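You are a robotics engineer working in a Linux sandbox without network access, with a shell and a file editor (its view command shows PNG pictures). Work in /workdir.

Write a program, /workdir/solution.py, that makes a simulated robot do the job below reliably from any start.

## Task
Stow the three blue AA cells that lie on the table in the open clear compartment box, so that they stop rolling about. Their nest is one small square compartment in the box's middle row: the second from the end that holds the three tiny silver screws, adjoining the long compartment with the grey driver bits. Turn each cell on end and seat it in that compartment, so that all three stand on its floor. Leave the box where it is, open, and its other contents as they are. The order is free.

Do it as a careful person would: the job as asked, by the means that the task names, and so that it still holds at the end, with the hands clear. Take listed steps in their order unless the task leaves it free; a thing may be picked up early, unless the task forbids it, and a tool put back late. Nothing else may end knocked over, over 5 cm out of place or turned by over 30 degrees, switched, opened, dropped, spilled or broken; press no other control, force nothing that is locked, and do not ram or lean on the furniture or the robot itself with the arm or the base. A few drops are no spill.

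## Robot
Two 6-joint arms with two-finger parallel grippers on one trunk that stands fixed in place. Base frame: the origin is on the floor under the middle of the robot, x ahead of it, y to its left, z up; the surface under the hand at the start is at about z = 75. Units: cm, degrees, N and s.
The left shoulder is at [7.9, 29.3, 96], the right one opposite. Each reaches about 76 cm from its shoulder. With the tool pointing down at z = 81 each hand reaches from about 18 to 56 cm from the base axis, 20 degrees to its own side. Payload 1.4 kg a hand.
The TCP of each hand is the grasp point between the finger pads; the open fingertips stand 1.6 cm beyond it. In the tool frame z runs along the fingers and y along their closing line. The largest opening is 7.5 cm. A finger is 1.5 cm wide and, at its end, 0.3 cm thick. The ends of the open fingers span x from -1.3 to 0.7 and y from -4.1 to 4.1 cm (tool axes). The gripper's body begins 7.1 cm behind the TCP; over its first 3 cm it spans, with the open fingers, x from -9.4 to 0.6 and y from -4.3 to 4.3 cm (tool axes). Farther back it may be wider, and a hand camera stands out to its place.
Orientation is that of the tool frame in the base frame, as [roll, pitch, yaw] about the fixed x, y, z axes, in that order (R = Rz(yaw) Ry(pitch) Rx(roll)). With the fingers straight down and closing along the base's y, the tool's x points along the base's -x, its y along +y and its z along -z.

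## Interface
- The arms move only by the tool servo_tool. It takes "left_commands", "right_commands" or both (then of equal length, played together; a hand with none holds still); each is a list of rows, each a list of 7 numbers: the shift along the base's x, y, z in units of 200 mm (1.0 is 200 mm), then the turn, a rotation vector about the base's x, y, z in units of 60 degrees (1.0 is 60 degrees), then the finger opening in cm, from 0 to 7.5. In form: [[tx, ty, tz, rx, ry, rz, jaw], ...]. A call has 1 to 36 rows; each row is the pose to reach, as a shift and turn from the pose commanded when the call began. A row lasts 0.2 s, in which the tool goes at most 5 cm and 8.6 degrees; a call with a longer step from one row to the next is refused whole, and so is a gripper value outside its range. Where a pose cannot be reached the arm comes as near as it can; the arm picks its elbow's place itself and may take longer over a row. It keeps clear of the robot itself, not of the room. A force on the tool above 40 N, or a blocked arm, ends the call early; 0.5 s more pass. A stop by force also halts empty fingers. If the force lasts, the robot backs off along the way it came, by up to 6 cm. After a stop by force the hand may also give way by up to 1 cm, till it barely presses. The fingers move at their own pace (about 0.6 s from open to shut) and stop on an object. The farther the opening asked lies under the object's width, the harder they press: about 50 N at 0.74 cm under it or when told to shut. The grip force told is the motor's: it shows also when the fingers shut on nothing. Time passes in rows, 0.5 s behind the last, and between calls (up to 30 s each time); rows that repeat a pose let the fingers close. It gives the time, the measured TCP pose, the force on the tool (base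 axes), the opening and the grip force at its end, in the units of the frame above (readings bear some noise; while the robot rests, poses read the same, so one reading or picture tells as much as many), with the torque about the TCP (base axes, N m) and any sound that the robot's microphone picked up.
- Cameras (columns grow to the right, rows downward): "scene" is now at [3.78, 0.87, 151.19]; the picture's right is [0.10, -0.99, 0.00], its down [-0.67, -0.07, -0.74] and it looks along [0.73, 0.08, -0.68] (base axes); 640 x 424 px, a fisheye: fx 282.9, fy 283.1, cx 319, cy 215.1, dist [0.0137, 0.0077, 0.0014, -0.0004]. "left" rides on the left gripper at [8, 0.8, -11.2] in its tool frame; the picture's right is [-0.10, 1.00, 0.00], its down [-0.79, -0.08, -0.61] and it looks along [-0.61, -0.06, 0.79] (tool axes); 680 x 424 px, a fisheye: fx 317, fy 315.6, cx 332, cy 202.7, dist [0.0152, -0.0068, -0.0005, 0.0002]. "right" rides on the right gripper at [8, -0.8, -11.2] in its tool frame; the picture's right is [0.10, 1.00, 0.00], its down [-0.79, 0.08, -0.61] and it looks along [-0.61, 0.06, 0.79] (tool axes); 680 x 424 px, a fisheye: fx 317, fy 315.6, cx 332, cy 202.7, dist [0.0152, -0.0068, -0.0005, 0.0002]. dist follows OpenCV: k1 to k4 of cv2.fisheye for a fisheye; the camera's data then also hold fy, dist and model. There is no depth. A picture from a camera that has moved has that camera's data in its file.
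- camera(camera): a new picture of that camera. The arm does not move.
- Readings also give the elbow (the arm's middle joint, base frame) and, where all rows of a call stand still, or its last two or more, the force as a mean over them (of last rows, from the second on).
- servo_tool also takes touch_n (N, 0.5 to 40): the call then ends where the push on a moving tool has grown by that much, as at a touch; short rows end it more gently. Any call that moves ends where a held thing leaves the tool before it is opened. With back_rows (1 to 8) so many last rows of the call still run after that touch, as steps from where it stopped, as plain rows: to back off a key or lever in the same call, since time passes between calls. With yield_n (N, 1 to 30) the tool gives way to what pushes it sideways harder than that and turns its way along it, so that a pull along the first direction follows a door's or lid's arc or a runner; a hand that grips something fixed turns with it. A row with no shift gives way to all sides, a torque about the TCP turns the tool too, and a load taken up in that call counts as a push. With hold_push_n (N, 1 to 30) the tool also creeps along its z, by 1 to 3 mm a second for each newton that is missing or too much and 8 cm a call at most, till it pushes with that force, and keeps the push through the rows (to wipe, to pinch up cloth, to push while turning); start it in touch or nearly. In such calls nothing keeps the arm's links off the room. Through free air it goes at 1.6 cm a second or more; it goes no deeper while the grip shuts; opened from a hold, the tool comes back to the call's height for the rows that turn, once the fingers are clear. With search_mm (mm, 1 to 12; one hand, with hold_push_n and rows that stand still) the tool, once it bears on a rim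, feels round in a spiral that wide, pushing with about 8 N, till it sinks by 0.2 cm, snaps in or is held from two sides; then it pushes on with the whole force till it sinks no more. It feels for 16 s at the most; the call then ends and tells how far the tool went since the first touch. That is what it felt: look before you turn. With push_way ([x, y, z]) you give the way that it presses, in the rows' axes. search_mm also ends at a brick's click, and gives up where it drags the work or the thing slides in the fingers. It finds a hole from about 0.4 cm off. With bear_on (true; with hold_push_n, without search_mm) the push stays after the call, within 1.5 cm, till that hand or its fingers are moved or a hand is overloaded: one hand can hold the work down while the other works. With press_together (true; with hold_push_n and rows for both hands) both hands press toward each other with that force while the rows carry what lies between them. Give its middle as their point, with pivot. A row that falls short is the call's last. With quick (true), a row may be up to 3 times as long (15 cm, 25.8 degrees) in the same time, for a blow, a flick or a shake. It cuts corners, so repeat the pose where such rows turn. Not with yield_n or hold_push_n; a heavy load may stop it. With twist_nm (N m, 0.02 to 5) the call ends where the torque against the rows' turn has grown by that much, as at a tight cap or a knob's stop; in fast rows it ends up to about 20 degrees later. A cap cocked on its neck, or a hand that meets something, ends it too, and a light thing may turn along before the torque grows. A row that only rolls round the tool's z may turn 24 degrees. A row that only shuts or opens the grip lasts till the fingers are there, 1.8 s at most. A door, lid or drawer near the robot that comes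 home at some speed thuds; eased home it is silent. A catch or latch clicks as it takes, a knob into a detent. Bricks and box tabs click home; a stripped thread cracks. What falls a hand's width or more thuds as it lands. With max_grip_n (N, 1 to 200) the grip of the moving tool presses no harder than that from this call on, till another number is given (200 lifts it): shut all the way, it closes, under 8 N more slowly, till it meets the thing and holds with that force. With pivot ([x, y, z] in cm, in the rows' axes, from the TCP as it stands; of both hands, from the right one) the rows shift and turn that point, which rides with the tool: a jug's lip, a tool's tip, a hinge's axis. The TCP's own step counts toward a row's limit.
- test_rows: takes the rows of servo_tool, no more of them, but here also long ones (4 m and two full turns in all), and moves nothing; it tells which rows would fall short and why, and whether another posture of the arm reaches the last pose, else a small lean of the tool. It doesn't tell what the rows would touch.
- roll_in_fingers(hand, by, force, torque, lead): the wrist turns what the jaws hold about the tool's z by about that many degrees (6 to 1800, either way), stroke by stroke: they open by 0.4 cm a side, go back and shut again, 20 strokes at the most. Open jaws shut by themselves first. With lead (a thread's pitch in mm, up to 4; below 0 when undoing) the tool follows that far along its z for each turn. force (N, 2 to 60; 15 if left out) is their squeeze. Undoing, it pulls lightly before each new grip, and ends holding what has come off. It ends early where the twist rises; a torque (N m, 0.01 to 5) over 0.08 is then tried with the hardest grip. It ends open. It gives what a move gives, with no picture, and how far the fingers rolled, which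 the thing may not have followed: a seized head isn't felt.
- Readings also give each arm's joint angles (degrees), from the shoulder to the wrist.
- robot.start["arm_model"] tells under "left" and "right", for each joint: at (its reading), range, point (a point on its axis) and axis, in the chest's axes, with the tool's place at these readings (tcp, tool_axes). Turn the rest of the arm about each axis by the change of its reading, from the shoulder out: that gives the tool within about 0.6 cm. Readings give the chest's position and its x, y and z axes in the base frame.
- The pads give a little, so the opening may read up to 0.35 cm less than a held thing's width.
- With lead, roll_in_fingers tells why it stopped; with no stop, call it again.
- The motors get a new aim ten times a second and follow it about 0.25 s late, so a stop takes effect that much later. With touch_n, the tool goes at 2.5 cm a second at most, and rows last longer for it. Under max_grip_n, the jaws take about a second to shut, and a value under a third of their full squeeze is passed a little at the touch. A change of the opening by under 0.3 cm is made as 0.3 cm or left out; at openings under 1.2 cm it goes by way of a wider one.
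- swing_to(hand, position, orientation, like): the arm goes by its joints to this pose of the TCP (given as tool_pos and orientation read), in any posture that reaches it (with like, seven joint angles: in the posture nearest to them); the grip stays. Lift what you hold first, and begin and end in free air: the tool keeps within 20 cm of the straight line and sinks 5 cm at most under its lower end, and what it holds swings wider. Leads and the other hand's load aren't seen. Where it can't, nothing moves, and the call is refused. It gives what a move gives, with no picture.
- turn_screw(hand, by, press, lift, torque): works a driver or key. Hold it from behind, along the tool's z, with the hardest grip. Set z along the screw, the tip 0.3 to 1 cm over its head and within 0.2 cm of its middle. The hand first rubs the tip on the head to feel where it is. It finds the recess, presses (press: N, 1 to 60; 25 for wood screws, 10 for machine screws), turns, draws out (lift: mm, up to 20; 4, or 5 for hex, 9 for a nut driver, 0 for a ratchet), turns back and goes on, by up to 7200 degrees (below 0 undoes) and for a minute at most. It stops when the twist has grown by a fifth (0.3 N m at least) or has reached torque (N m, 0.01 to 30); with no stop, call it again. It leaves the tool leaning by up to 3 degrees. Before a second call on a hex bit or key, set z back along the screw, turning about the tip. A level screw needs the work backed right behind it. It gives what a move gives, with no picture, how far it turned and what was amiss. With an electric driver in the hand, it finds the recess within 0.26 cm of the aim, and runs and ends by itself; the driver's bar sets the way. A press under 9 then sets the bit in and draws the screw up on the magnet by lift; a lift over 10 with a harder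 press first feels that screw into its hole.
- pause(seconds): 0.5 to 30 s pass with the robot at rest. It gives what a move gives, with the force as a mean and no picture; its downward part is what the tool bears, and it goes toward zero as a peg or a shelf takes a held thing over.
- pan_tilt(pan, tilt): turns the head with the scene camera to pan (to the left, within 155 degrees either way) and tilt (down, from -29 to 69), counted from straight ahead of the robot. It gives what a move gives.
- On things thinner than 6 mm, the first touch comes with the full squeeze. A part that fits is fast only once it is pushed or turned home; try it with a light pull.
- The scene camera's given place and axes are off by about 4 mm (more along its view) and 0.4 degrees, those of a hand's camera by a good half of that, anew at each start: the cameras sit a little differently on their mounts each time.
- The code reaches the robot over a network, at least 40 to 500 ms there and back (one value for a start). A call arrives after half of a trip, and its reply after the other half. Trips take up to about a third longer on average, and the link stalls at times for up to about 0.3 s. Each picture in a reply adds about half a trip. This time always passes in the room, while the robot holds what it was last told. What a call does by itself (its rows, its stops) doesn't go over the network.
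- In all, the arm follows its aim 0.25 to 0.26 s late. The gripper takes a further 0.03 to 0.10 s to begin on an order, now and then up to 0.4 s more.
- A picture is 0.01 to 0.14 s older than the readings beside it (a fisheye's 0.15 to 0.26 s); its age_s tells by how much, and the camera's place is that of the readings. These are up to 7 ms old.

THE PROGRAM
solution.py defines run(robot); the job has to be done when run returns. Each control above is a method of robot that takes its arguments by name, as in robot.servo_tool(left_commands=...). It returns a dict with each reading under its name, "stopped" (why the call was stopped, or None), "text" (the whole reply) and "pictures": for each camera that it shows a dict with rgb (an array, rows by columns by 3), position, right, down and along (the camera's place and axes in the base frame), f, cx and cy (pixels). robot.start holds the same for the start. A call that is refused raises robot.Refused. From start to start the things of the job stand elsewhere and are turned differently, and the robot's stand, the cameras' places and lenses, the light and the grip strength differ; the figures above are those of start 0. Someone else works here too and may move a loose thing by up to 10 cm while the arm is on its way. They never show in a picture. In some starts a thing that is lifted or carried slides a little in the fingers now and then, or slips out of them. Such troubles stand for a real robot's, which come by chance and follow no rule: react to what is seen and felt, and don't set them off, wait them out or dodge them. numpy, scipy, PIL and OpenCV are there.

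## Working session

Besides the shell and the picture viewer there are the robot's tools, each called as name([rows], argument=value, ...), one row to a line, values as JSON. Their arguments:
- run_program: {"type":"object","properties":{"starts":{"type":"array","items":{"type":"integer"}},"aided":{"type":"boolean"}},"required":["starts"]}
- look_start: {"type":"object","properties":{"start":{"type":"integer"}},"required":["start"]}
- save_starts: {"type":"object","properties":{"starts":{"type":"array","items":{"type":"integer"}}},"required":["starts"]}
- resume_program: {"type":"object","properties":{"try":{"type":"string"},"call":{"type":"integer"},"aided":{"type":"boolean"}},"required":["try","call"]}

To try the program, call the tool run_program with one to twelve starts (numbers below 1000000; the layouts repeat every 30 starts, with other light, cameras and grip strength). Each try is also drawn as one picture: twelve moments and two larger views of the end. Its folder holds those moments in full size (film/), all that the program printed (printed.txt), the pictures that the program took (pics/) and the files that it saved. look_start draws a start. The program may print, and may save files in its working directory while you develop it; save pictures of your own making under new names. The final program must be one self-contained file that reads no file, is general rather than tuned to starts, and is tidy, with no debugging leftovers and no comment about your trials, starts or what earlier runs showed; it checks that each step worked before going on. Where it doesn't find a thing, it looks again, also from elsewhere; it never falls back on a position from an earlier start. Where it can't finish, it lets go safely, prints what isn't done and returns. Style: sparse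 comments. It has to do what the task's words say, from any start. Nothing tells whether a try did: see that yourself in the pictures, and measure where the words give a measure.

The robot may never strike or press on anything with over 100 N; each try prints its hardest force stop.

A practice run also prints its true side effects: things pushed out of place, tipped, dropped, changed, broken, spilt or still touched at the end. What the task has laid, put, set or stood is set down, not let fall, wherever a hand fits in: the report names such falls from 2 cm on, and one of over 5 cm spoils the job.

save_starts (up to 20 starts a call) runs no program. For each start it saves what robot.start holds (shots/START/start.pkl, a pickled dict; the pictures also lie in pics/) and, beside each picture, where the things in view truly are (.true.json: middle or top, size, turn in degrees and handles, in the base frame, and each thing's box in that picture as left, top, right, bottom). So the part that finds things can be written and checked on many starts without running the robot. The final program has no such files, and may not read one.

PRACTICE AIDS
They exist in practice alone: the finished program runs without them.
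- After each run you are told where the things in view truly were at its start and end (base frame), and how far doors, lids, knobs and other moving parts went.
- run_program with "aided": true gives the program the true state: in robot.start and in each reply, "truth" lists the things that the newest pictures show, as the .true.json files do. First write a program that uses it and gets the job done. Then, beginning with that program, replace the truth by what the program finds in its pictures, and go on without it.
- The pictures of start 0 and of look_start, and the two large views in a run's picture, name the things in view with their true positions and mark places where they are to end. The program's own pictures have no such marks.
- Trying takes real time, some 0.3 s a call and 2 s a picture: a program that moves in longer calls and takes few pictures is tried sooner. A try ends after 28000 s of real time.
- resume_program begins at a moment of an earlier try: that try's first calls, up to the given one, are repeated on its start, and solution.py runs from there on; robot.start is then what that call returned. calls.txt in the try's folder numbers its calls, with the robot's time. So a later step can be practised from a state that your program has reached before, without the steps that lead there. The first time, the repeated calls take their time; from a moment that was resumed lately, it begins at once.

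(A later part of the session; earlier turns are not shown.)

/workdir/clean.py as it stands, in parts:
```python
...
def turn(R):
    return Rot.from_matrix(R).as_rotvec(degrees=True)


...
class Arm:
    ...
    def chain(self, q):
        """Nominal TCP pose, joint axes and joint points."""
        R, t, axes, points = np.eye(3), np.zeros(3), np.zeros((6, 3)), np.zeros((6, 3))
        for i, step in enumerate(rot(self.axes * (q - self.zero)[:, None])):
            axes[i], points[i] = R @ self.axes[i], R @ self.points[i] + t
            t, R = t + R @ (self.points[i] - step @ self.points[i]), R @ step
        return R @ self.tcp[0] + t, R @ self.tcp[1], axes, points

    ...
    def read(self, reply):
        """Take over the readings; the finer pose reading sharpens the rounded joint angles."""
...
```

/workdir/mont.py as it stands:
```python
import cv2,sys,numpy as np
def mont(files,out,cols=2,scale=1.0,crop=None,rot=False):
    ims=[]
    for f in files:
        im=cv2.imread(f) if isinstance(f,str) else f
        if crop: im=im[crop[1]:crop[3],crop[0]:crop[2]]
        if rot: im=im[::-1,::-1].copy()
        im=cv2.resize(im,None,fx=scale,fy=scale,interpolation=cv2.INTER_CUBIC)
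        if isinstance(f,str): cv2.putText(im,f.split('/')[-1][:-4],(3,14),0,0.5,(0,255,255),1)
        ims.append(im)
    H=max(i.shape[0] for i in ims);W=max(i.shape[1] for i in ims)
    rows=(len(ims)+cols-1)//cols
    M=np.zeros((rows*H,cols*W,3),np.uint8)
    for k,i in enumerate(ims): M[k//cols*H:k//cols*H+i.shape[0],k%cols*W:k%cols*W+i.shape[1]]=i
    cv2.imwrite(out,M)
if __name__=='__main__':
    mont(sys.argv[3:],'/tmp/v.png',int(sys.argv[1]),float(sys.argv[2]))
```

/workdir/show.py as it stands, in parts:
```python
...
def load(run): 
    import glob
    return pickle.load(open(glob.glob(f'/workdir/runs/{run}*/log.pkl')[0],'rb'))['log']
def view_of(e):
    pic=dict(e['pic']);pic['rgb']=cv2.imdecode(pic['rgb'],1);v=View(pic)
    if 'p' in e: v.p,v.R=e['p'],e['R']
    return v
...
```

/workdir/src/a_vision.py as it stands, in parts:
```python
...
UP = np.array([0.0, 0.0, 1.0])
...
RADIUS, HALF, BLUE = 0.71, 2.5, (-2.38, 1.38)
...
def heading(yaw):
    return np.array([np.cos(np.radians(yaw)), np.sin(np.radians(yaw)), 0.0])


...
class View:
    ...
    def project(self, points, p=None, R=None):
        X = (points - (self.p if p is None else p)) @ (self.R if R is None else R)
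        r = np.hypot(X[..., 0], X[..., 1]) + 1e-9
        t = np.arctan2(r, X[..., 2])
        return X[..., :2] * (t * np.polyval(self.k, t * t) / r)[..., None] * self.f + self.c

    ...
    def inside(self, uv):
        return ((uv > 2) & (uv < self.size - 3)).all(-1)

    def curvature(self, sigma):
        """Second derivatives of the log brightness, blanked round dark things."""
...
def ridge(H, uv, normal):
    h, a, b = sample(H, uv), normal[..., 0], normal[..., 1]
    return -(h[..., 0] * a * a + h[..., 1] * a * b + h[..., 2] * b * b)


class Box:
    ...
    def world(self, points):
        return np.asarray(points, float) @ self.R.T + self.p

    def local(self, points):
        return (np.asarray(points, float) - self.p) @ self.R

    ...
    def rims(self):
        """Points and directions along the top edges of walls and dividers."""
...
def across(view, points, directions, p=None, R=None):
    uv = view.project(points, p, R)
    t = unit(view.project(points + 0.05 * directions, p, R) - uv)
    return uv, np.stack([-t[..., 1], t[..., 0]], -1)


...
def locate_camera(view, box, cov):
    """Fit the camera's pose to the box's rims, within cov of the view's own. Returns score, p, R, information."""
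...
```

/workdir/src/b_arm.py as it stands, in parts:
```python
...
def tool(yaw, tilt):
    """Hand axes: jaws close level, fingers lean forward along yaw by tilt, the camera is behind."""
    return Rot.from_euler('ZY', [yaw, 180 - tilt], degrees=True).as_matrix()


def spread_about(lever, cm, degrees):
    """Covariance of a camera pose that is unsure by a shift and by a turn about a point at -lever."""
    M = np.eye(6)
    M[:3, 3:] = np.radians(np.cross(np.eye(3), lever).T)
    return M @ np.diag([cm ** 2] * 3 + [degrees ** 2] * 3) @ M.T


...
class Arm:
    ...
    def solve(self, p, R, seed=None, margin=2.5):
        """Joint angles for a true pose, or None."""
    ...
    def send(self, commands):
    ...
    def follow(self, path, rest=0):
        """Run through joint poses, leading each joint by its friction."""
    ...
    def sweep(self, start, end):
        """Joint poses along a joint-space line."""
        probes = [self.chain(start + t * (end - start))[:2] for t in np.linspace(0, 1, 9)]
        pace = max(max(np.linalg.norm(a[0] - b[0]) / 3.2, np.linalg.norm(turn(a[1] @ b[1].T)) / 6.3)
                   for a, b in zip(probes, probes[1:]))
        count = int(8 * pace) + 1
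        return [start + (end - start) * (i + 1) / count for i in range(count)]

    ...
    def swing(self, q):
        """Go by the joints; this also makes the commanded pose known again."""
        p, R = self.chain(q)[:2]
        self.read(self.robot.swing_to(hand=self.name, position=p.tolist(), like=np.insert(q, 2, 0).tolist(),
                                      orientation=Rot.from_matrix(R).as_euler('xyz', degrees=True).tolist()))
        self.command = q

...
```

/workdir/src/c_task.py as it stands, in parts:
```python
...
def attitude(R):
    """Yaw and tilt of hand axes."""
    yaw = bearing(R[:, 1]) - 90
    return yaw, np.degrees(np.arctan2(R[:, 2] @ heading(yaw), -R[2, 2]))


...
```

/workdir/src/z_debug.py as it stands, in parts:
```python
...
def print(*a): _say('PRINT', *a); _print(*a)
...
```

View /tmp/v.png

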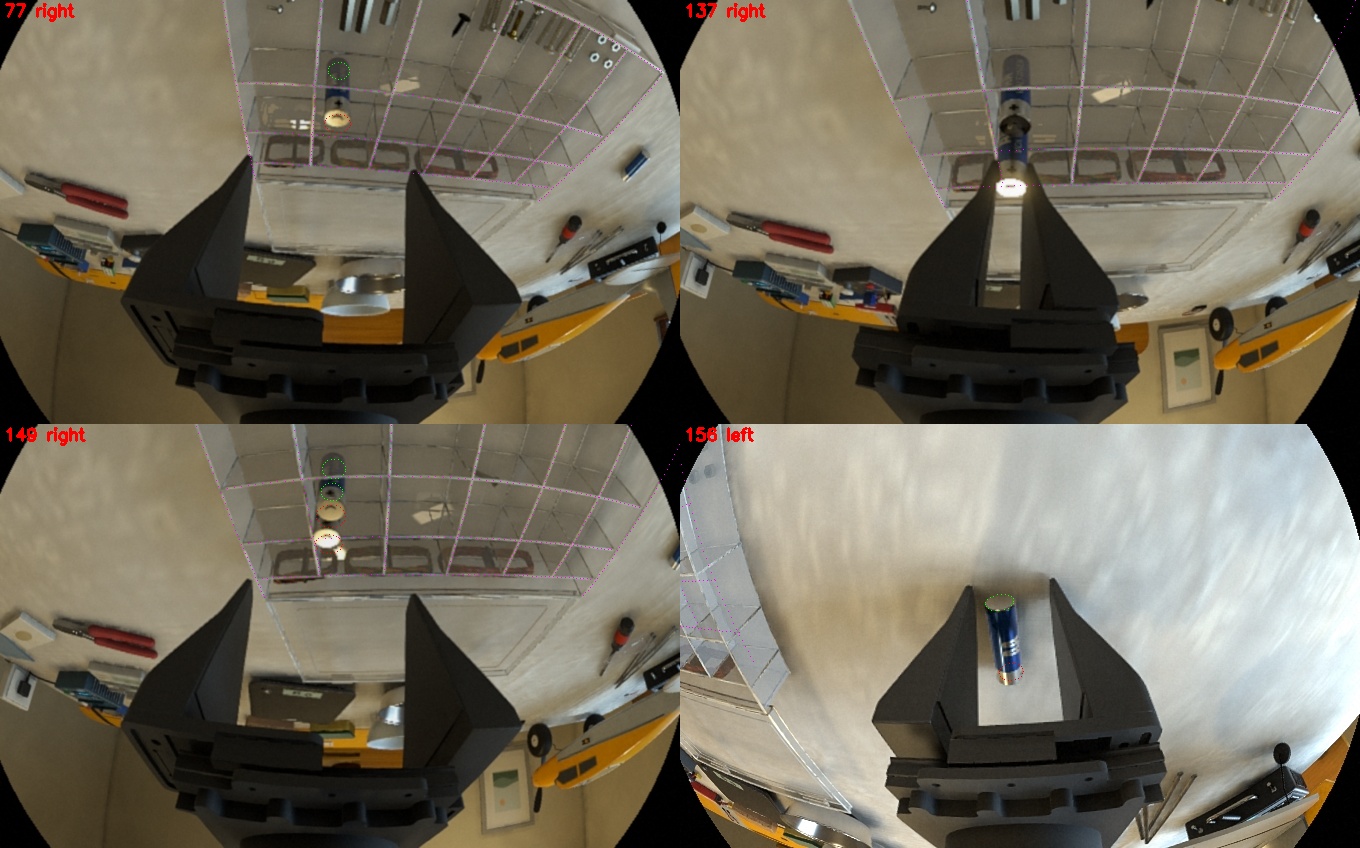

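```bash
cd /workdir; cat > t23.py <<'EOF'
from show import *
np.set_printoptions(suppress=True,precision=2,linewidth=200)
L=load('012')
for e in L:
    if e['n'] in(154,156): print(e['n'],{k:v for k,v in e['pic'].items() if k in('position','along','age_s')},e['p'],e['q'],e['tool'][0],attitude(e['tool'][1]))
EOF
python3 t23.py; tail -8 runs/012_start6/calls.txt; ls runs/012_start6/film
```

```text
154 {'position': array([45.23, 23.93, 94.46]), 'along': array([ 0.79, -0.2 , -0.57]), 'age_s': 0.161} [45.12 24.09 94.8 ] [ 9.42 51.11 57.5  54.15 89.51  0.34] [54.59 21.9  85.31] (np.float64(-8.506719628807502), np.float64(10.674635422464892))
156 {'position': array([48.04, 22.33, 88.2 ]), 'along': array([ 0.69,  0.01, -0.72]), 'age_s': 0.185} [47.86 22.2  88.63] [ 6.75 74.78 30.26 67.63 88.94 15.98] [55.79 22.65 77.62] (np.float64(9.83769776247155), np.float64(0.665516824879449))
149 275.7 s camera
150 277.6 s servo_tool
151 281.8 s servo_tool
152 282.9 s swing_to
153 286.9 s servo_tool
154 287.4 s camera
155 290.2 s servo_tool
156 292.3 s camera
00_0s.png
01_16s.png
02_39s.png
03_60s.png
04_85s.png
05_103s.png
06_123s.png
07_145s.png
08_173s.png
09_213s.png
10_253s.png
11_293s.png
```

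View /workdir/runs/012_start6/film.png

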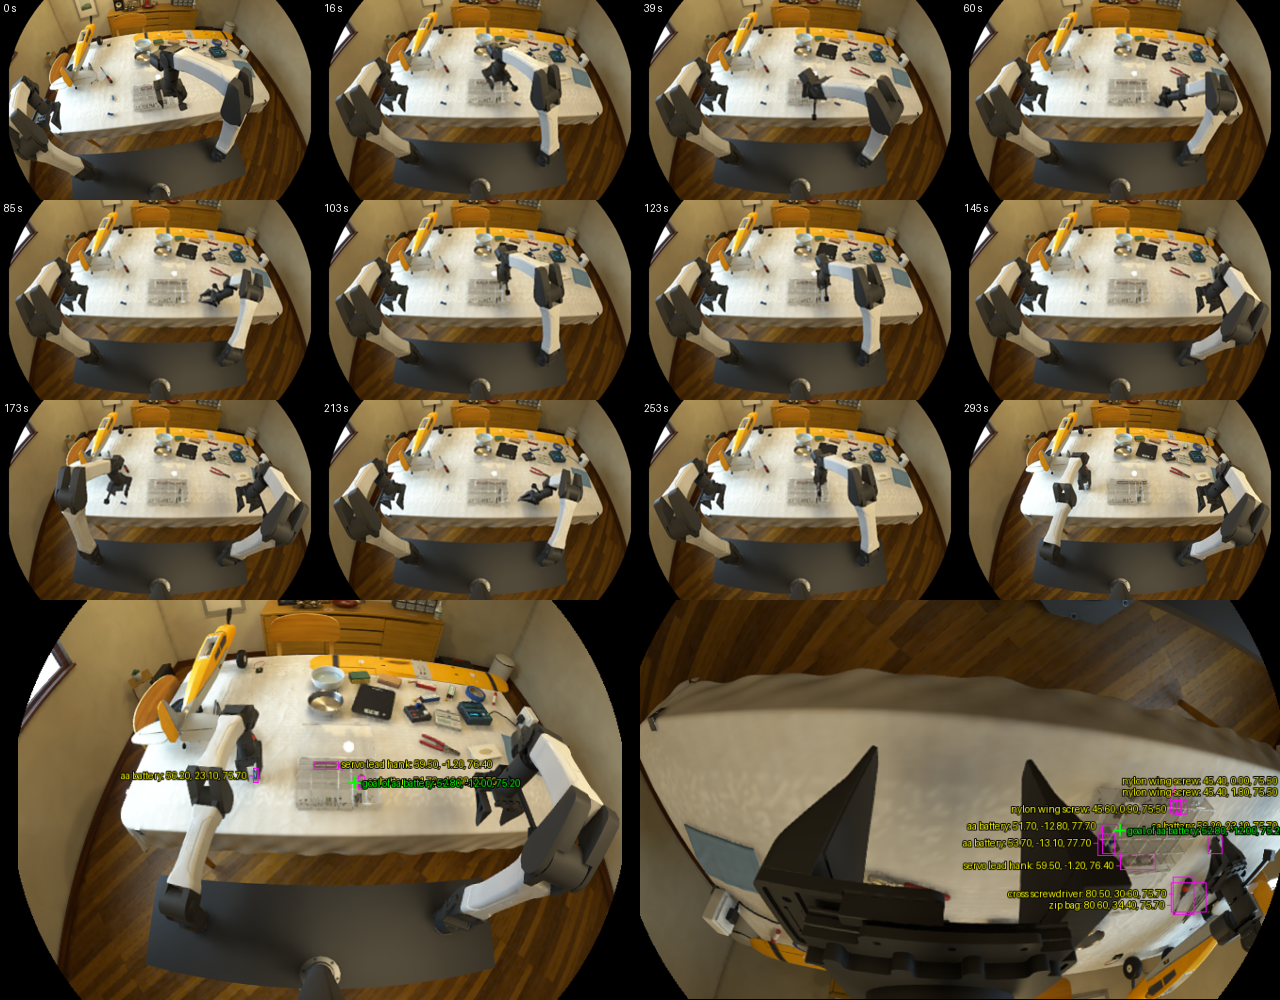

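```bash
cd /workdir; cat > t24.py <<'EOF'
import pickle,glob
exec(open('clean.py').read())
np.set_printoptions(suppress=True,precision=2,linewidth=200)
class Rb: pass
rb=Rb();rb.start=pickle.load(open('shots/6/start.pkl','rb'));arm=Arm(rb,'left')
C={c[0]:c for c in pickle.load(open('runs/012_start6/log.pkl','rb'))['calls']}
a,b=C[153][3],C[155][3];p0,R0=arm.chain(a)[:2]
rows=[]
for t in (.25,.5,.75,1,1):
    p,R=arm.chain(a+t*(b-a))[:2];print(p);rows.append(np.r_[(p-p0)/20,turn(R@R0.T)/60,3.6].round(5).tolist())
for q3 in range(2,40,4):
    q=b.copy();q[2]=q3;P=arm.chain(q)[3];print(q3,np.linalg.norm(P[3]-P[1]).round(2),end='; ')
open('solution.py','w').write('''import numpy as np
def run(robot):
    def show(r): print(r['time_s'],r['left_tool_pos'],r['left_joint angles'],r['left_wrist_force'],r['stopped'])
    r=robot.servo_tool(left_commands=%s);show(r);print(r['text'][:300])
    for i in range(4): print(robot.camera(camera='left')['pictures']['left']['position'])
    for i in range(3): show(robot.pause(seconds=0.5))
'''%rows)
EOF
python3 t24.py
```

```text
[56.25 21.69 84.4 ]
[56.47 22.17 83.04]
[56.51 22.67 81.64]
[56.34 23.2  80.19]
[56.34 23.2  80.19]
2 51.35; 6 51.51; 10 51.6; 14 51.63; 18 51.59; 22 51.49; 26 51.33; 30 51.11; 34 50.82; 38 50.48; 
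```

resume_program(try="012_start6", call=154)

```text
start 6: the program ran to its end; ended at 297 s after 8 calls; force stops 0; side effects: none; picture: runs/013_start6/film.png
truly, at the start (base frame, cm): aa battery middle [56.2, 23.1, 75.7], turned -169.0 degrees; spare compartment top [52.9, -11.6, 75.2], turned 90.0 degrees; aa battery middle [43.2, -23.8, 75.7], turned 63.0 degrees; aa battery middle [43.3, 23.7, 75.7], turned 71.0 degrees; bit holder middle [45.9, -10.1, 75.6], turned 88.0 degrees; cross driver bit middle [47.1, -11.4, 75.5], turned -92.0 degrees; flat driver bit middle [47.1, -12.4, 75.5], turned -90.0 degrees; steel bolt middle [45.5, -3.9, 75.4], turned -83.0 degrees; steel bolt middle [45.7, -2.8, 75.4], turned 94.0 degrees; steel bolt middle [45.8, -1.3, 75.4], turned 89.0 degrees; compartment box middle [51.8, -5.0, 76.9], turned 90.0 degrees; servo lead hank middle [59.6, -8.9, 76.4], turned 90.0 degrees; servo lead hank middle [59.6, -15.2, 76.7], turned 90.0 degrees; servo lead hank middle [59.6, -1.0, 76.4], turned 90.0 degrees; compartment box lid middle [70.1, -5.0, 78.0], turned to 181.0 degrees (shut 0.0, open 181.0)
truly, at the end (base frame, cm): aa battery middle [56.3, 22.9, 75.7], turned -173.0 degrees; spare compartment top [52.8, -12.0, 75.2], turned 90.0 degrees; aa battery middle [51.7, -12.8, 77.7], turned 166.0 degrees; aa battery middle [53.7, -13.1, 77.7], turned 166.0 degrees; hex nut middle [46.1, 6.7, 75.4], turned 176.0 degrees; hex nut middle [44.5, 6.3, 75.4], turned 130.0 degrees; hex nut middle [46.1, 5.0, 75.4], turned 153.0 degrees; cross screwdriver middle [80.5, 30.6, 75.7], turned 120.0 degrees; hex nut middle [44.5, 4.6, 75.4], turned 107.0 degrees; nylon wing screw middle [45.6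, 2.7, 75.5], turned -91.0 degrees; nylon wing screw middle [45.4, 1.8, 75.5], turned 91.0 degrees; nylon wing screw middle [45.6, 0.9, 75.5], turned -91.0 degrees; servo lead hank middle [59.5, -1.2, 76.4], turned 90.0 degrees; nylon wing screw middle [45.4, 0.0, 75.5], turned 91.0 degrees; wood screw middle [52.4, -3.4, 75.5], turned -19.0 degrees; zip bag middle [80.6, 34.4, 75.7]
truly, parts that move: compartment box lid turns from 0 (shut) to 181 (open) degrees: 181 at the start, 181 to 181 on the way, 181 at the end; rudder turns from 0 (shut) to 25 (open) degrees: 0 at the start, 0 to 0 on the way, 0 at the end; elevator turns from 0 (shut) to 25 (open) degrees: -0 at the start, -0 to -0 on the way, -0 at the end
289.6 [57.12, 22.92, 81.39] [6.5, 70.5, 0.0, 31.1, 69.7, 90.1, 17.3] [-12.8, 0.0, -0.4] None
time_s: 289.6
left_tool_pos: [57.12, 22.92, 81.39]
left_orientation: [-177.5, 8.4, -169.0]
left_wrist_force: [-12.8, 0.0, -0.4]
left_wrist_torque: [-0.08, -0.18, -0.03]
left_opening: 3.6
left_finger_force: 0.1
left_joint angles: [6.5, 70.5, 0.0, 31.1, 69.7, 90.1, 17.3]
left_elbow: [32.69, 26.99, 104
[48.48 22.27 90.71]
[48.83 22.3  90.42]
[48.33 22.22 89.41]
[47.82 22.24 88.11]
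294.2 [57.36, 22.73, 78.22] [6.5, 73.0, 0.0, 33.3, 65.2, 89.5, 17.0] [13.0, -1.3, -1.3] None
295.7 [57.36, 22.73, 78.23] [6.5, 73.0, 0.0, 33.3, 65.2, 89.5, 17.0] [14.2, -2.7, -1.6] None
297.1 [57.36, 22.73, 78.24] [6.5, 73.0, 0.0, 33.4, 65.2, 89.5, 17.0] [12.6, -2.0, -1.3] None
```

```bash
cd /workdir; cat src/a_vision.py src/b_arm.py > solution.py; cat >> solution.py <<'EOF'
def run(robot):
    np.set_printoptions(suppress=True,precision=1,linewidth=200)
    arm=Arm(robot,'left');q=arm.solve(np.array([40,25,92.]),tool(0,10));arm.follow(arm.sweep(arm.q,q));arm.swing(q)
    def go(q):
        n=int(np.abs(q-arm.command).max()/3)+1;c=arm.command
        try: arm.send([c+(q-c)*(i+1)/n for i in range(n)])
        except Trouble as e: print(e)
        s=str(arm.command-arm.motor);arm.read(robot.pause(seconds=2.5));print(q,arm.chain(q)[0],s,arm.command-arm.motor,arm.chain(arm.motor)[0]-arm.chain(q)[0])
    for q3 in (60,50,45,40,36,32,28):
        go(np.array([0,50+(60-q3)*.5,q3,55+(60-q3)*.5,90,0.]))
    for q3 in (40,50,90,130,150,160):
        go(np.array([0,np.interp(q3,(40,90,160),(60,30,5)),q3,np.interp(q3,(40,90,160),(65,45,-10)),90,0.]))
EOF
```

```text
(no output)
```

run_program(starts=[6], aided=true)

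```text
start 6: the program ran to its end; ended at 76 s after 28 calls; force stops 1, the hardest at 40 N; side effects: none; picture: runs/014_start6/film.png
truly, at the start (base frame, cm): aa battery middle [56.2, 23.1, 75.7], turned -169.0 degrees; spare compartment top [52.9, -11.6, 75.2], turned 90.0 degrees; aa battery middle [43.2, -23.8, 75.7], turned 63.0 degrees; aa battery middle [43.3, 23.7, 75.7], turned 71.0 degrees; bit holder middle [45.9, -10.1, 75.6], turned 88.0 degrees; cross driver bit middle [47.1, -11.4, 75.5], turned -92.0 degrees; flat driver bit middle [47.1, -12.4, 75.5], turned -90.0 degrees; steel bolt middle [45.5, -3.9, 75.4], turned -83.0 degrees; steel bolt middle [45.7, -2.8, 75.4], turned 94.0 degrees; steel bolt middle [45.8, -1.3, 75.4], turned 89.0 degrees; compartment box middle [51.8, -5.0, 76.9], turned 90.0 degrees; servo lead hank middle [59.6, -8.9, 76.4], turned 90.0 degrees; servo lead hank middle [59.6, -15.2, 76.7], turned 90.0 degrees; servo lead hank middle [59.6, -1.0, 76.4], turned 90.0 degrees; compartment box lid middle [70.1, -5.0, 78.0], turned to 181.0 degrees (shut 0.0, open 181.0)
truly, at the end (base frame, cm): aa battery middle [56.2, 23.1, 75.7], turned -169.0 degrees; spare compartment top [52.9, -11.6, 75.2], turned 90.0 degrees; aa battery middle [43.2, -23.8, 75.7], turned 63.0 degrees; aa battery middle [43.3, 23.7, 75.7], turned 71.0 degrees; bit holder middle [45.9, -10.1, 75.6], turned 88.0 degrees; cross driver bit middle [47.1, -11.4, 75.5], turned -92.0 degrees; flat driver bit middle [47.1, -12.4, 75.5], turned -90.0 degrees; steel bolt middle [45.5, -3.9, 75.4], turned -83.0 degrees; steel bolt middle [45.7, -2.8, 75.4], turned 94.0 degrees; steel bolt middle [45.8, -1.3, 75.4], turned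 89.0 degrees; compartment box middle [51.8, -5.0, 76.9], turned 90.0 degrees; servo lead hank middle [59.6, -8.9, 76.4], turned 90.0 degrees; servo lead hank middle [59.6, -15.2, 76.7], turned 90.0 degrees; servo lead hank middle [59.6, -1.0, 76.4], turned 90.0 degrees; compartment box lid middle [70.1, -5.0, 78.0], turned to 181.0 degrees (shut 0.0, open 181.0); cross screwdriver middle [80.5, 30.6, 75.7], turned 120.0 degrees
truly, parts that move: compartment box lid turns from 0 (shut) to 181 (open) degrees: 181 at the start, 181 to 181 on the way, 181 at the end; rudder turns from 0 (shut) to 25 (open) degrees: 0 at the start, 0 to 0 on the way, 0 at the end; elevator turns from 0 (shut) to 25 (open) degrees: -0 at the start, -0 to -0 on the way, -0 at the end; tail wheel turns from 0 (shut) to 360 (open) degrees: -0 at the start, -0 to -0 on the way, -0 at the end
[ 0. 50. 60. 55. 90.  0.] [55.3 30.  85.9] [-0.1  0.4 -0.1  0.1 -0.4 -0.2] [-0.1  0.4  0.   0.  -0.4 -0.3] [0.1 0.  0.3]
[ 0. 55. 50. 60. 90.  0.] [56.8 30.  86.2] [-0.2  0.4 -0.1  0.  -0.4 -0.3] [-0.2  0.4 -0.  -0.  -0.4 -0.3] [ 0.1 -0.1  0.3]
[ 0.  57.5 45.  62.5 90.   0. ] [57.4 30.  86.4] [-0.2  0.1  0.2 -0.2 -0.4 -0.3] [-0.2  0.1  0.7 -0.4 -0.4 -0.3] [ 0.1 -0.1  0.4]
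[ 0. 60. 40. 65. 90.  0.] [58.  30.  86.5] [-0.2  0.2 -0.3 -0.1 -0.4 -0.3] [-0.2  0.2 -0.1 -0.1 -0.4 -0.3] [-0.  -0.1  0.2]
[ 0. 62. 36. 67. 90.  0.] [58.4 30.  86.6] [-0.2  0.3 -0.3 -0.1 -0.4 -0.3] [-0.2  0.3 -0.1 -0.2 -0.4 -0.3] [-0.  -0.1  0.3]
[ 0. 64. 32. 69. 90.  0.] [58.7 30.  86.6] [-0.2  0.9 -0.3  1.8 -0.4 -0.3] [-0.1  0.9 -2.3  1.9 -0.4 -0.3] [ 0.1 -0.  -0.2]
left arm stopped: stopped in row 2 (left hand): the force on the tool passed its limit at 40 N (the readings are from after the stop); the commanded pose is now the measured one
[ 0. 66. 28. 71. 90.  0.] [58.9 30.  86.7] [0. 0. 0. 0. 0. 0.] [ 0.  -0.  -0.1  0.1  0.   0. ] [-0.4 -0.1 -1.7]
[ 0. 60. 40. 65. 90.  0.] [58.  30.  86.5] [-0.1 -0.   0.8 -1.  -0.3 -0.3] [-0.1 -0.   0.4 -0.4 -0.3 -0.3] [0.  0.  0.2]
[ 0. 54. 50. 61. 90.  0.] [56.5 30.  87.1] [-0.1  0.3  0.9 -0.4 -0.3 -0.3] [-0.   0.3  0.6 -0.4 -0.3 -0.3] [0.1 0.  0.5]
[ 0. 30. 90. 45. 90.  0.] [47.4 30.  87.4] [ 0.   0.4  0.7 -0.8 -0.3 -0.2] [ 0.   0.4  0.7 -0.8 -0.3 -0.2] [0.1 0.1 0.6]
[  0.   15.7 130.   13.6  90.    0. ] [38.3 30.  80.5] [ 0.1  1.   0.7 -1.3 -0.1  0.2] [ 0.1  1.   0.7 -1.3 -0.1  0.2] [0.2 0.1 0.7]
[  0.    8.6 150.   -2.1  90.    0. ] [32.  30.  77.7] [ 0.3  2.1  0.4 -1.9  0.   0.2] [ 0.2  2.2  0.4 -1.9 -0.   0.2] [0.2 0.1 0.9]
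[  0.   5. 160. -10.  90.   0.] [28.6 30.  76.5] [ 0.2  0.3  6.7 -7.3 -0.   0.2] [ 0.2  0.3  6.6 -7.2 -0.   0.2] [2.3 0.1 1.6]
```

```bash
cd /workdir; cat > t25.py <<'EOF'
from show import *
np.set_printoptions(suppress=True,precision=2,linewidth=200)
L=load('012');ims=[]
for e in L:
    if e['n'] in(47,56,117,124,77,149,42,112):
        v=view_of(e);B=Box(*e['box']['p'][:2],e['box']['yaw']);tb=Box(51.8,-5.0,0)
        T=[B.world(tb.local(t['centre'])) for t in e['truth'] if t['name']=='aa battery' and t['tilt']>80]
        c=v.project(T[-1] if len(T)<2 else np.mean(T,0)).astype(int);x0,y0=max(c[0]-37,0),max(c[1]-50,0);z=4
        im=cv2.resize(v.rgb[y0:y0+110,x0:x0+75].astype(np.uint8),None,fx=z,fy=z,interpolation=cv2.INTER_CUBIC)
        for p in T:
            for s,col in((2.4,(255,0,0)),(BLUE[1],(255,255,0)),(-2.5,(0,255,0))):
                for t in np.arange(0,6.28,.3):
                    cv2.circle(im,tuple(np.round((v.project(p+s*UP+RADIUS*heading(np.degrees(t)))+.5-[x0,y0])*z-.5).astype(int).tolist()),1,col,-1)
        cv2.putText(im,str(e['n']),(4,16),0,.55,(255,0,0),2);ims.append(im)
cv2.imwrite('/tmp/v.png',np.vstack([np.hstack(ims[:4]),np.hstack(ims[4:])])[...,::-1])
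EOF
python3 t25.py
```

```text
(no output)
```

View /tmp/v.png

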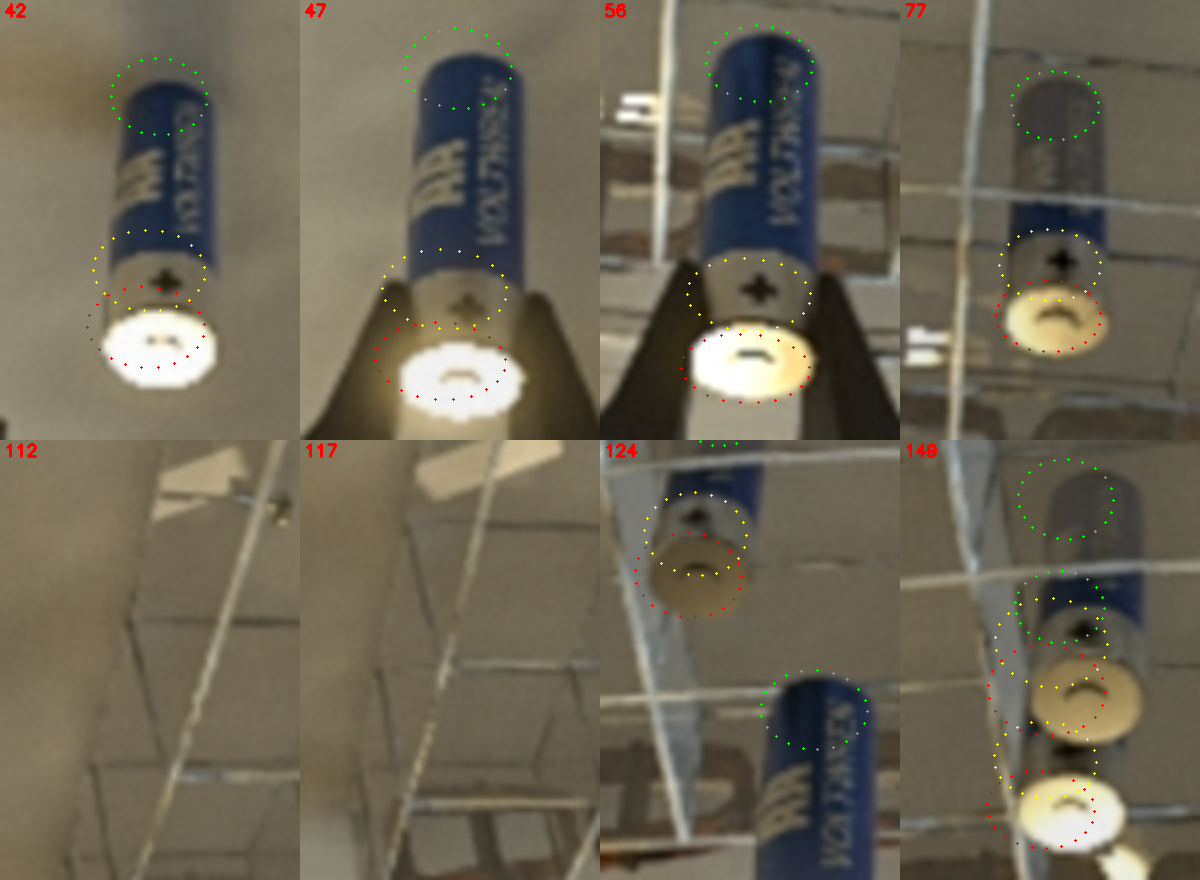

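```bash
cd /workdir; cat > t26.py <<'EOF'
from show import *
import sys
np.set_printoptions(suppress=True,precision=2,linewidth=200)
def lines(v,B,p,R):
    P,D=B.rims();uv,n=across(v,P,D,p,R);r=np.clip(ridge(v.curvature(1.3),uv[None],n)[0],-0.01,0.04)
    loc=B.local(P);along=np.abs((D@B.R)[:,1])>.5;key=np.where(along,loc[:,0],100+loc[:,1]).round(1);out=[]
    ok=v.inside(uv)&(r!=0)
    for k in np.unique(key):
        m=(key==k)&ok;out.append(r[m].mean()*100 if m.sum()>=10 else np.nan)
    return np.array(out),ok.sum()
L=load(sys.argv[1]);rng=np.random.default_rng(0)
for e in L:
    if e['cam']=='scene' or e['n']<24: continue
    v=view_of(e);B=Box(*e['box']['p'][:2],e['box']['yaw']);cov=spread_about(v.p-e['tool'][0],.3,.5)
    s,p,R,N=locate_camera(v,B,cov)
    if N is None: print(e['n'],'none');continue
    l,k=lines(v,B,p,R);txt=''
    if e.get('cells') and e['truth']:
        c=e['cells'][-1][0];d=R@v.R.T@(c-v.p);c2=p+d*(c[2]-p[2])/d[2];tb=[t for t in L[0]['truth'] if 'box' in t['name']][0];tb=Box(*tb['centre'][:2],0)
        T=np.array([B.world(tb.local(t['centre'])) for t in e['truth'] if t['name']=='aa battery']);t=T[np.linalg.norm(T-c,axis=1).argmin()];txt='%s->%s'%((c-t)[:2],(c2-t)[:2])
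    wrong=[]
    for sh in ((4.23,0),(3.46,0),(0,4.35),(0,2),(-2,0),(-4.23,4.35),(5,6)):
        B2=Box(*(B.p[:2]+sh),B.yaw);s2,p2,R2,N2=locate_camera(v,B2,cov);wrong.append(s2/s)
    print(e['n'],e['cam'][0],'%.0f'%s,k,'%.1f'%(100*s/k),l.round(1),txt,np.array(wrong).round(1))
EOF
python3 t26.py 012
```

```text
Traceback (most recent call last):
  File "/workdir/t26.py", line 19, in <module>
    c=e['cells'][-1][0];d=R@v.R.T@(c-v.p);c2=p+d*(c[2]-p[2])/d[2];tb=[t for t in L[0]['truth'] if 'box' in t['name']][0];tb=Box(*tb['centre'][:2],0)
                                                                     ~~~~~~~~~~~~~~~~~~~~~~~~~~~~~~~~~~~~~~~~~~~~~~~~^^^
IndexError: list index out of range
```

```bash
cd /workdir; sed -i "s/tb=\[t for t in L\[0\]\['truth'\] if 'box' in t\['name'\]\]\[0\]/tb=[t for x in L for t in x['truth'] if 'box' in t['name']][0]/" t26.py; python3 t26.py 012
```

```text
25 r 12 358 3.3 [3.3 3.6 3.5 2.7 3.  3.8 3.9 3.9 3.8 3.8 2.1] [0.25 0.21]->[0.09 0.2 ] [0.6 0.6 0.7 1.  0.7 0.5 0.3]
27 r 9 311 2.7 [nan 4.  3.6 3.6 3.  1.7 1.5 1.3 1.5 1.4 nan]  [0.9 0.8 0.8 1.  0.9 0.7 0.7]
42 r 17 478 3.6 [3.7 3.8 4.  3.6 2.7 4.  3.9 4.  3.7 3.4 2.3] [0.34 0.22]->[0.11 0.27] [0.7 0.7 0.9 1.  1.  0.4 0.7]
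47 r 18 513 3.5 [3.5 3.6 3.8 3.6 3.4 3.9 4.  3.9 4.  3.6 1.4] [0.56 0.27]->[0.28 0.31] [0.7 0.7 0.8 0.6 0.6 0.5 0.6]
50 r 16 449 3.6 [4.  3.9 3.5 3.6 2.  4.  3.9 4.  4.  4.  2.2] [0.4  0.18]->[0.4  0.18] [0.6 0.7 0.8 0.5 0.6 0.5 0.3]
53 r 16 443 3.5 [4.  3.8 3.6 3.5 2.6 3.9 3.8 4.  4.  3.9 2. ] [0.46 0.19]->[0.45 0.19] [0.6 0.7 0.8 0.6 0.5 0.5 0.3]
56 r 16 450 3.6 [3.8 3.8 3.8 3.5 3.1 4.  3.9 4.  4.  3.9 2.1] [0.64 0.17]->[0.63 0.17] [0.7 0.7 0.8 0.5 0.6 0.5 0.3]
58 r 16 452 3.6 [4.  3.7 3.7 2.8 3.3 4.  4.  4.  4.  4.  2.7]  [0.7 0.7 0.8 0.5 0.6 0.5 0.5]
63 r 16 454 3.6 [4.  3.2 3.9 2.7 3.8 3.8 4.  3.9 4.  4.  2.5]  [0.8 0.8 0.8 0.5 0.6 0.5 0.4]
77 r 16 443 3.6 [4.  3.8 3.5 3.2 3.7 3.9 4.  3.9 4.  4.  2.3] [0.47 0.19]->[0.47 0.19] [0.7 0.7 0.8 0.6 0.6 0.5 0.4]
82 l 8 425 1.8 [ 3.2  3.5  2.6  2.9  0.3 -0.1  0.8  1.4  0.3  0.2  0.3]  [0.8 0.3 1.  1.7 0.7 0.4 0.8]
84 l 5 434 1.3 [ 0.2  0.6  0.9  2.5  1.   1.6  1.3  2.3  3.2  3.7 -0.4]  [0.6 0.6 0.6 1.  0.9 0.5 0.8]
86 l 6 304 2.0 [ 3.6  3.4  3.3  1.6  nan -0.   0.6  1.2  0.5  3.1  0.3]  [0.4 0.4 1.  1.6 0.4 0.3 0.7]
88 l 8 511 1.6 [ 3.3  0.3  0.2  0.6  3.7 -1.   1.2  1.4  4.   2.6  2.6]  [0.6 0.6 0.5 0.6 0.5 0.7 0.4]
90 l 7 449 1.6 [-0.1  1.9  1.5  1.7  1.4  1.6  1.8  2.5  2.5  1.8  3.5]  [1.2 1.2 1.5 0.9 1.1 0.6 0.3]
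92 l 11 402 2.8 [2.4 3.  2.1 1.6 1.6 2.7 3.7 3.8 4.  4.  3.8] [0.3 0.2]->[ 0.24 -0.3 ] [0.6 0.6 0.8 1.  0.6 0.6 0.5]
97 none
112 r 17 446 3.8 [4.  4.  3.8 3.7 3.8 3.9 4.  4.  4.  3.3 1.5] [0.15 0.03]->[0.18 0.17] [0.8 0.7 0.8 0.6 1.  0.4 0.6]
117 r 17 467 3.7 [3.9 3.9 4.  3.7 3.1 3.9 3.9 4.  4.  3.9 1.5] [0.2  0.08]->[0.21 0.2 ] [0.8 0.8 0.8 0.6 1.  0.5 0.6]
120 r 14 375 3.7 [nan 4.  3.9 3.7 3.  3.3 4.  4.  4.  4.  2.3] [0.34 0.14]->[0.33 0.14] [0.7 0.7 0.8 0.5 0.5 0.4 0.3]
124 r 14 382 3.7 [nan 4.  3.8 3.6 3.1 3.5 4.  3.9 4.  4.  2.3] [0.44 0.12]->[0.44 0.12] [0.8 0.8 0.8 0.5 0.6 0.4 0.3]
128 r 14 385 3.6 [nan 4.  3.9 3.6 3.2 3.4 4.  4.  4.  4.  2. ] [0.54 0.14]->[0.53 0.14] [0.7 0.8 0.8 0.5 0.6 0.4 0.3]
133 r 14 402 3.4 [nan 3.8 3.5 3.5 2.7 2.8 4.  3.9 4.  3.9 1.5]  [0.7 0.7 0.8 0.6 0.6 0.4 0.4]
137 r 14 389 3.5 [nan 3.7 3.7 3.4 3.2 2.4 3.9 4.  4.  4.  1.7]  [0.7 0.7 0.8 0.6 0.6 0.4 0.5]
149 r 13 378 3.5 [nan 4.  3.5 3.5 3.  2.9 4.  3.9 4.  4.  1.9] [0.45 0.48]->[0.45 0.5 ] [0.8 0.8 0.8 0.6 0.5 0.4 0.3]
154 l 10 313 3.3 [3.8 3.8 1.8 2.9 0.7 1.8 4.  4.  4.  4.  3.9] [0.38 0.22]->[0.07 0.08] [0.8 0.8 0.9 1.  0.7 0.6 0.7]
156 l 1 41 2.9 [nan nan nan 3.4 nan nan nan nan nan nan 3.1] [ 4.13 -0.26]->[ 3.29 -0.01] [1.9 1.8 1.7 1.5 0.  0.4 2.2]
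```

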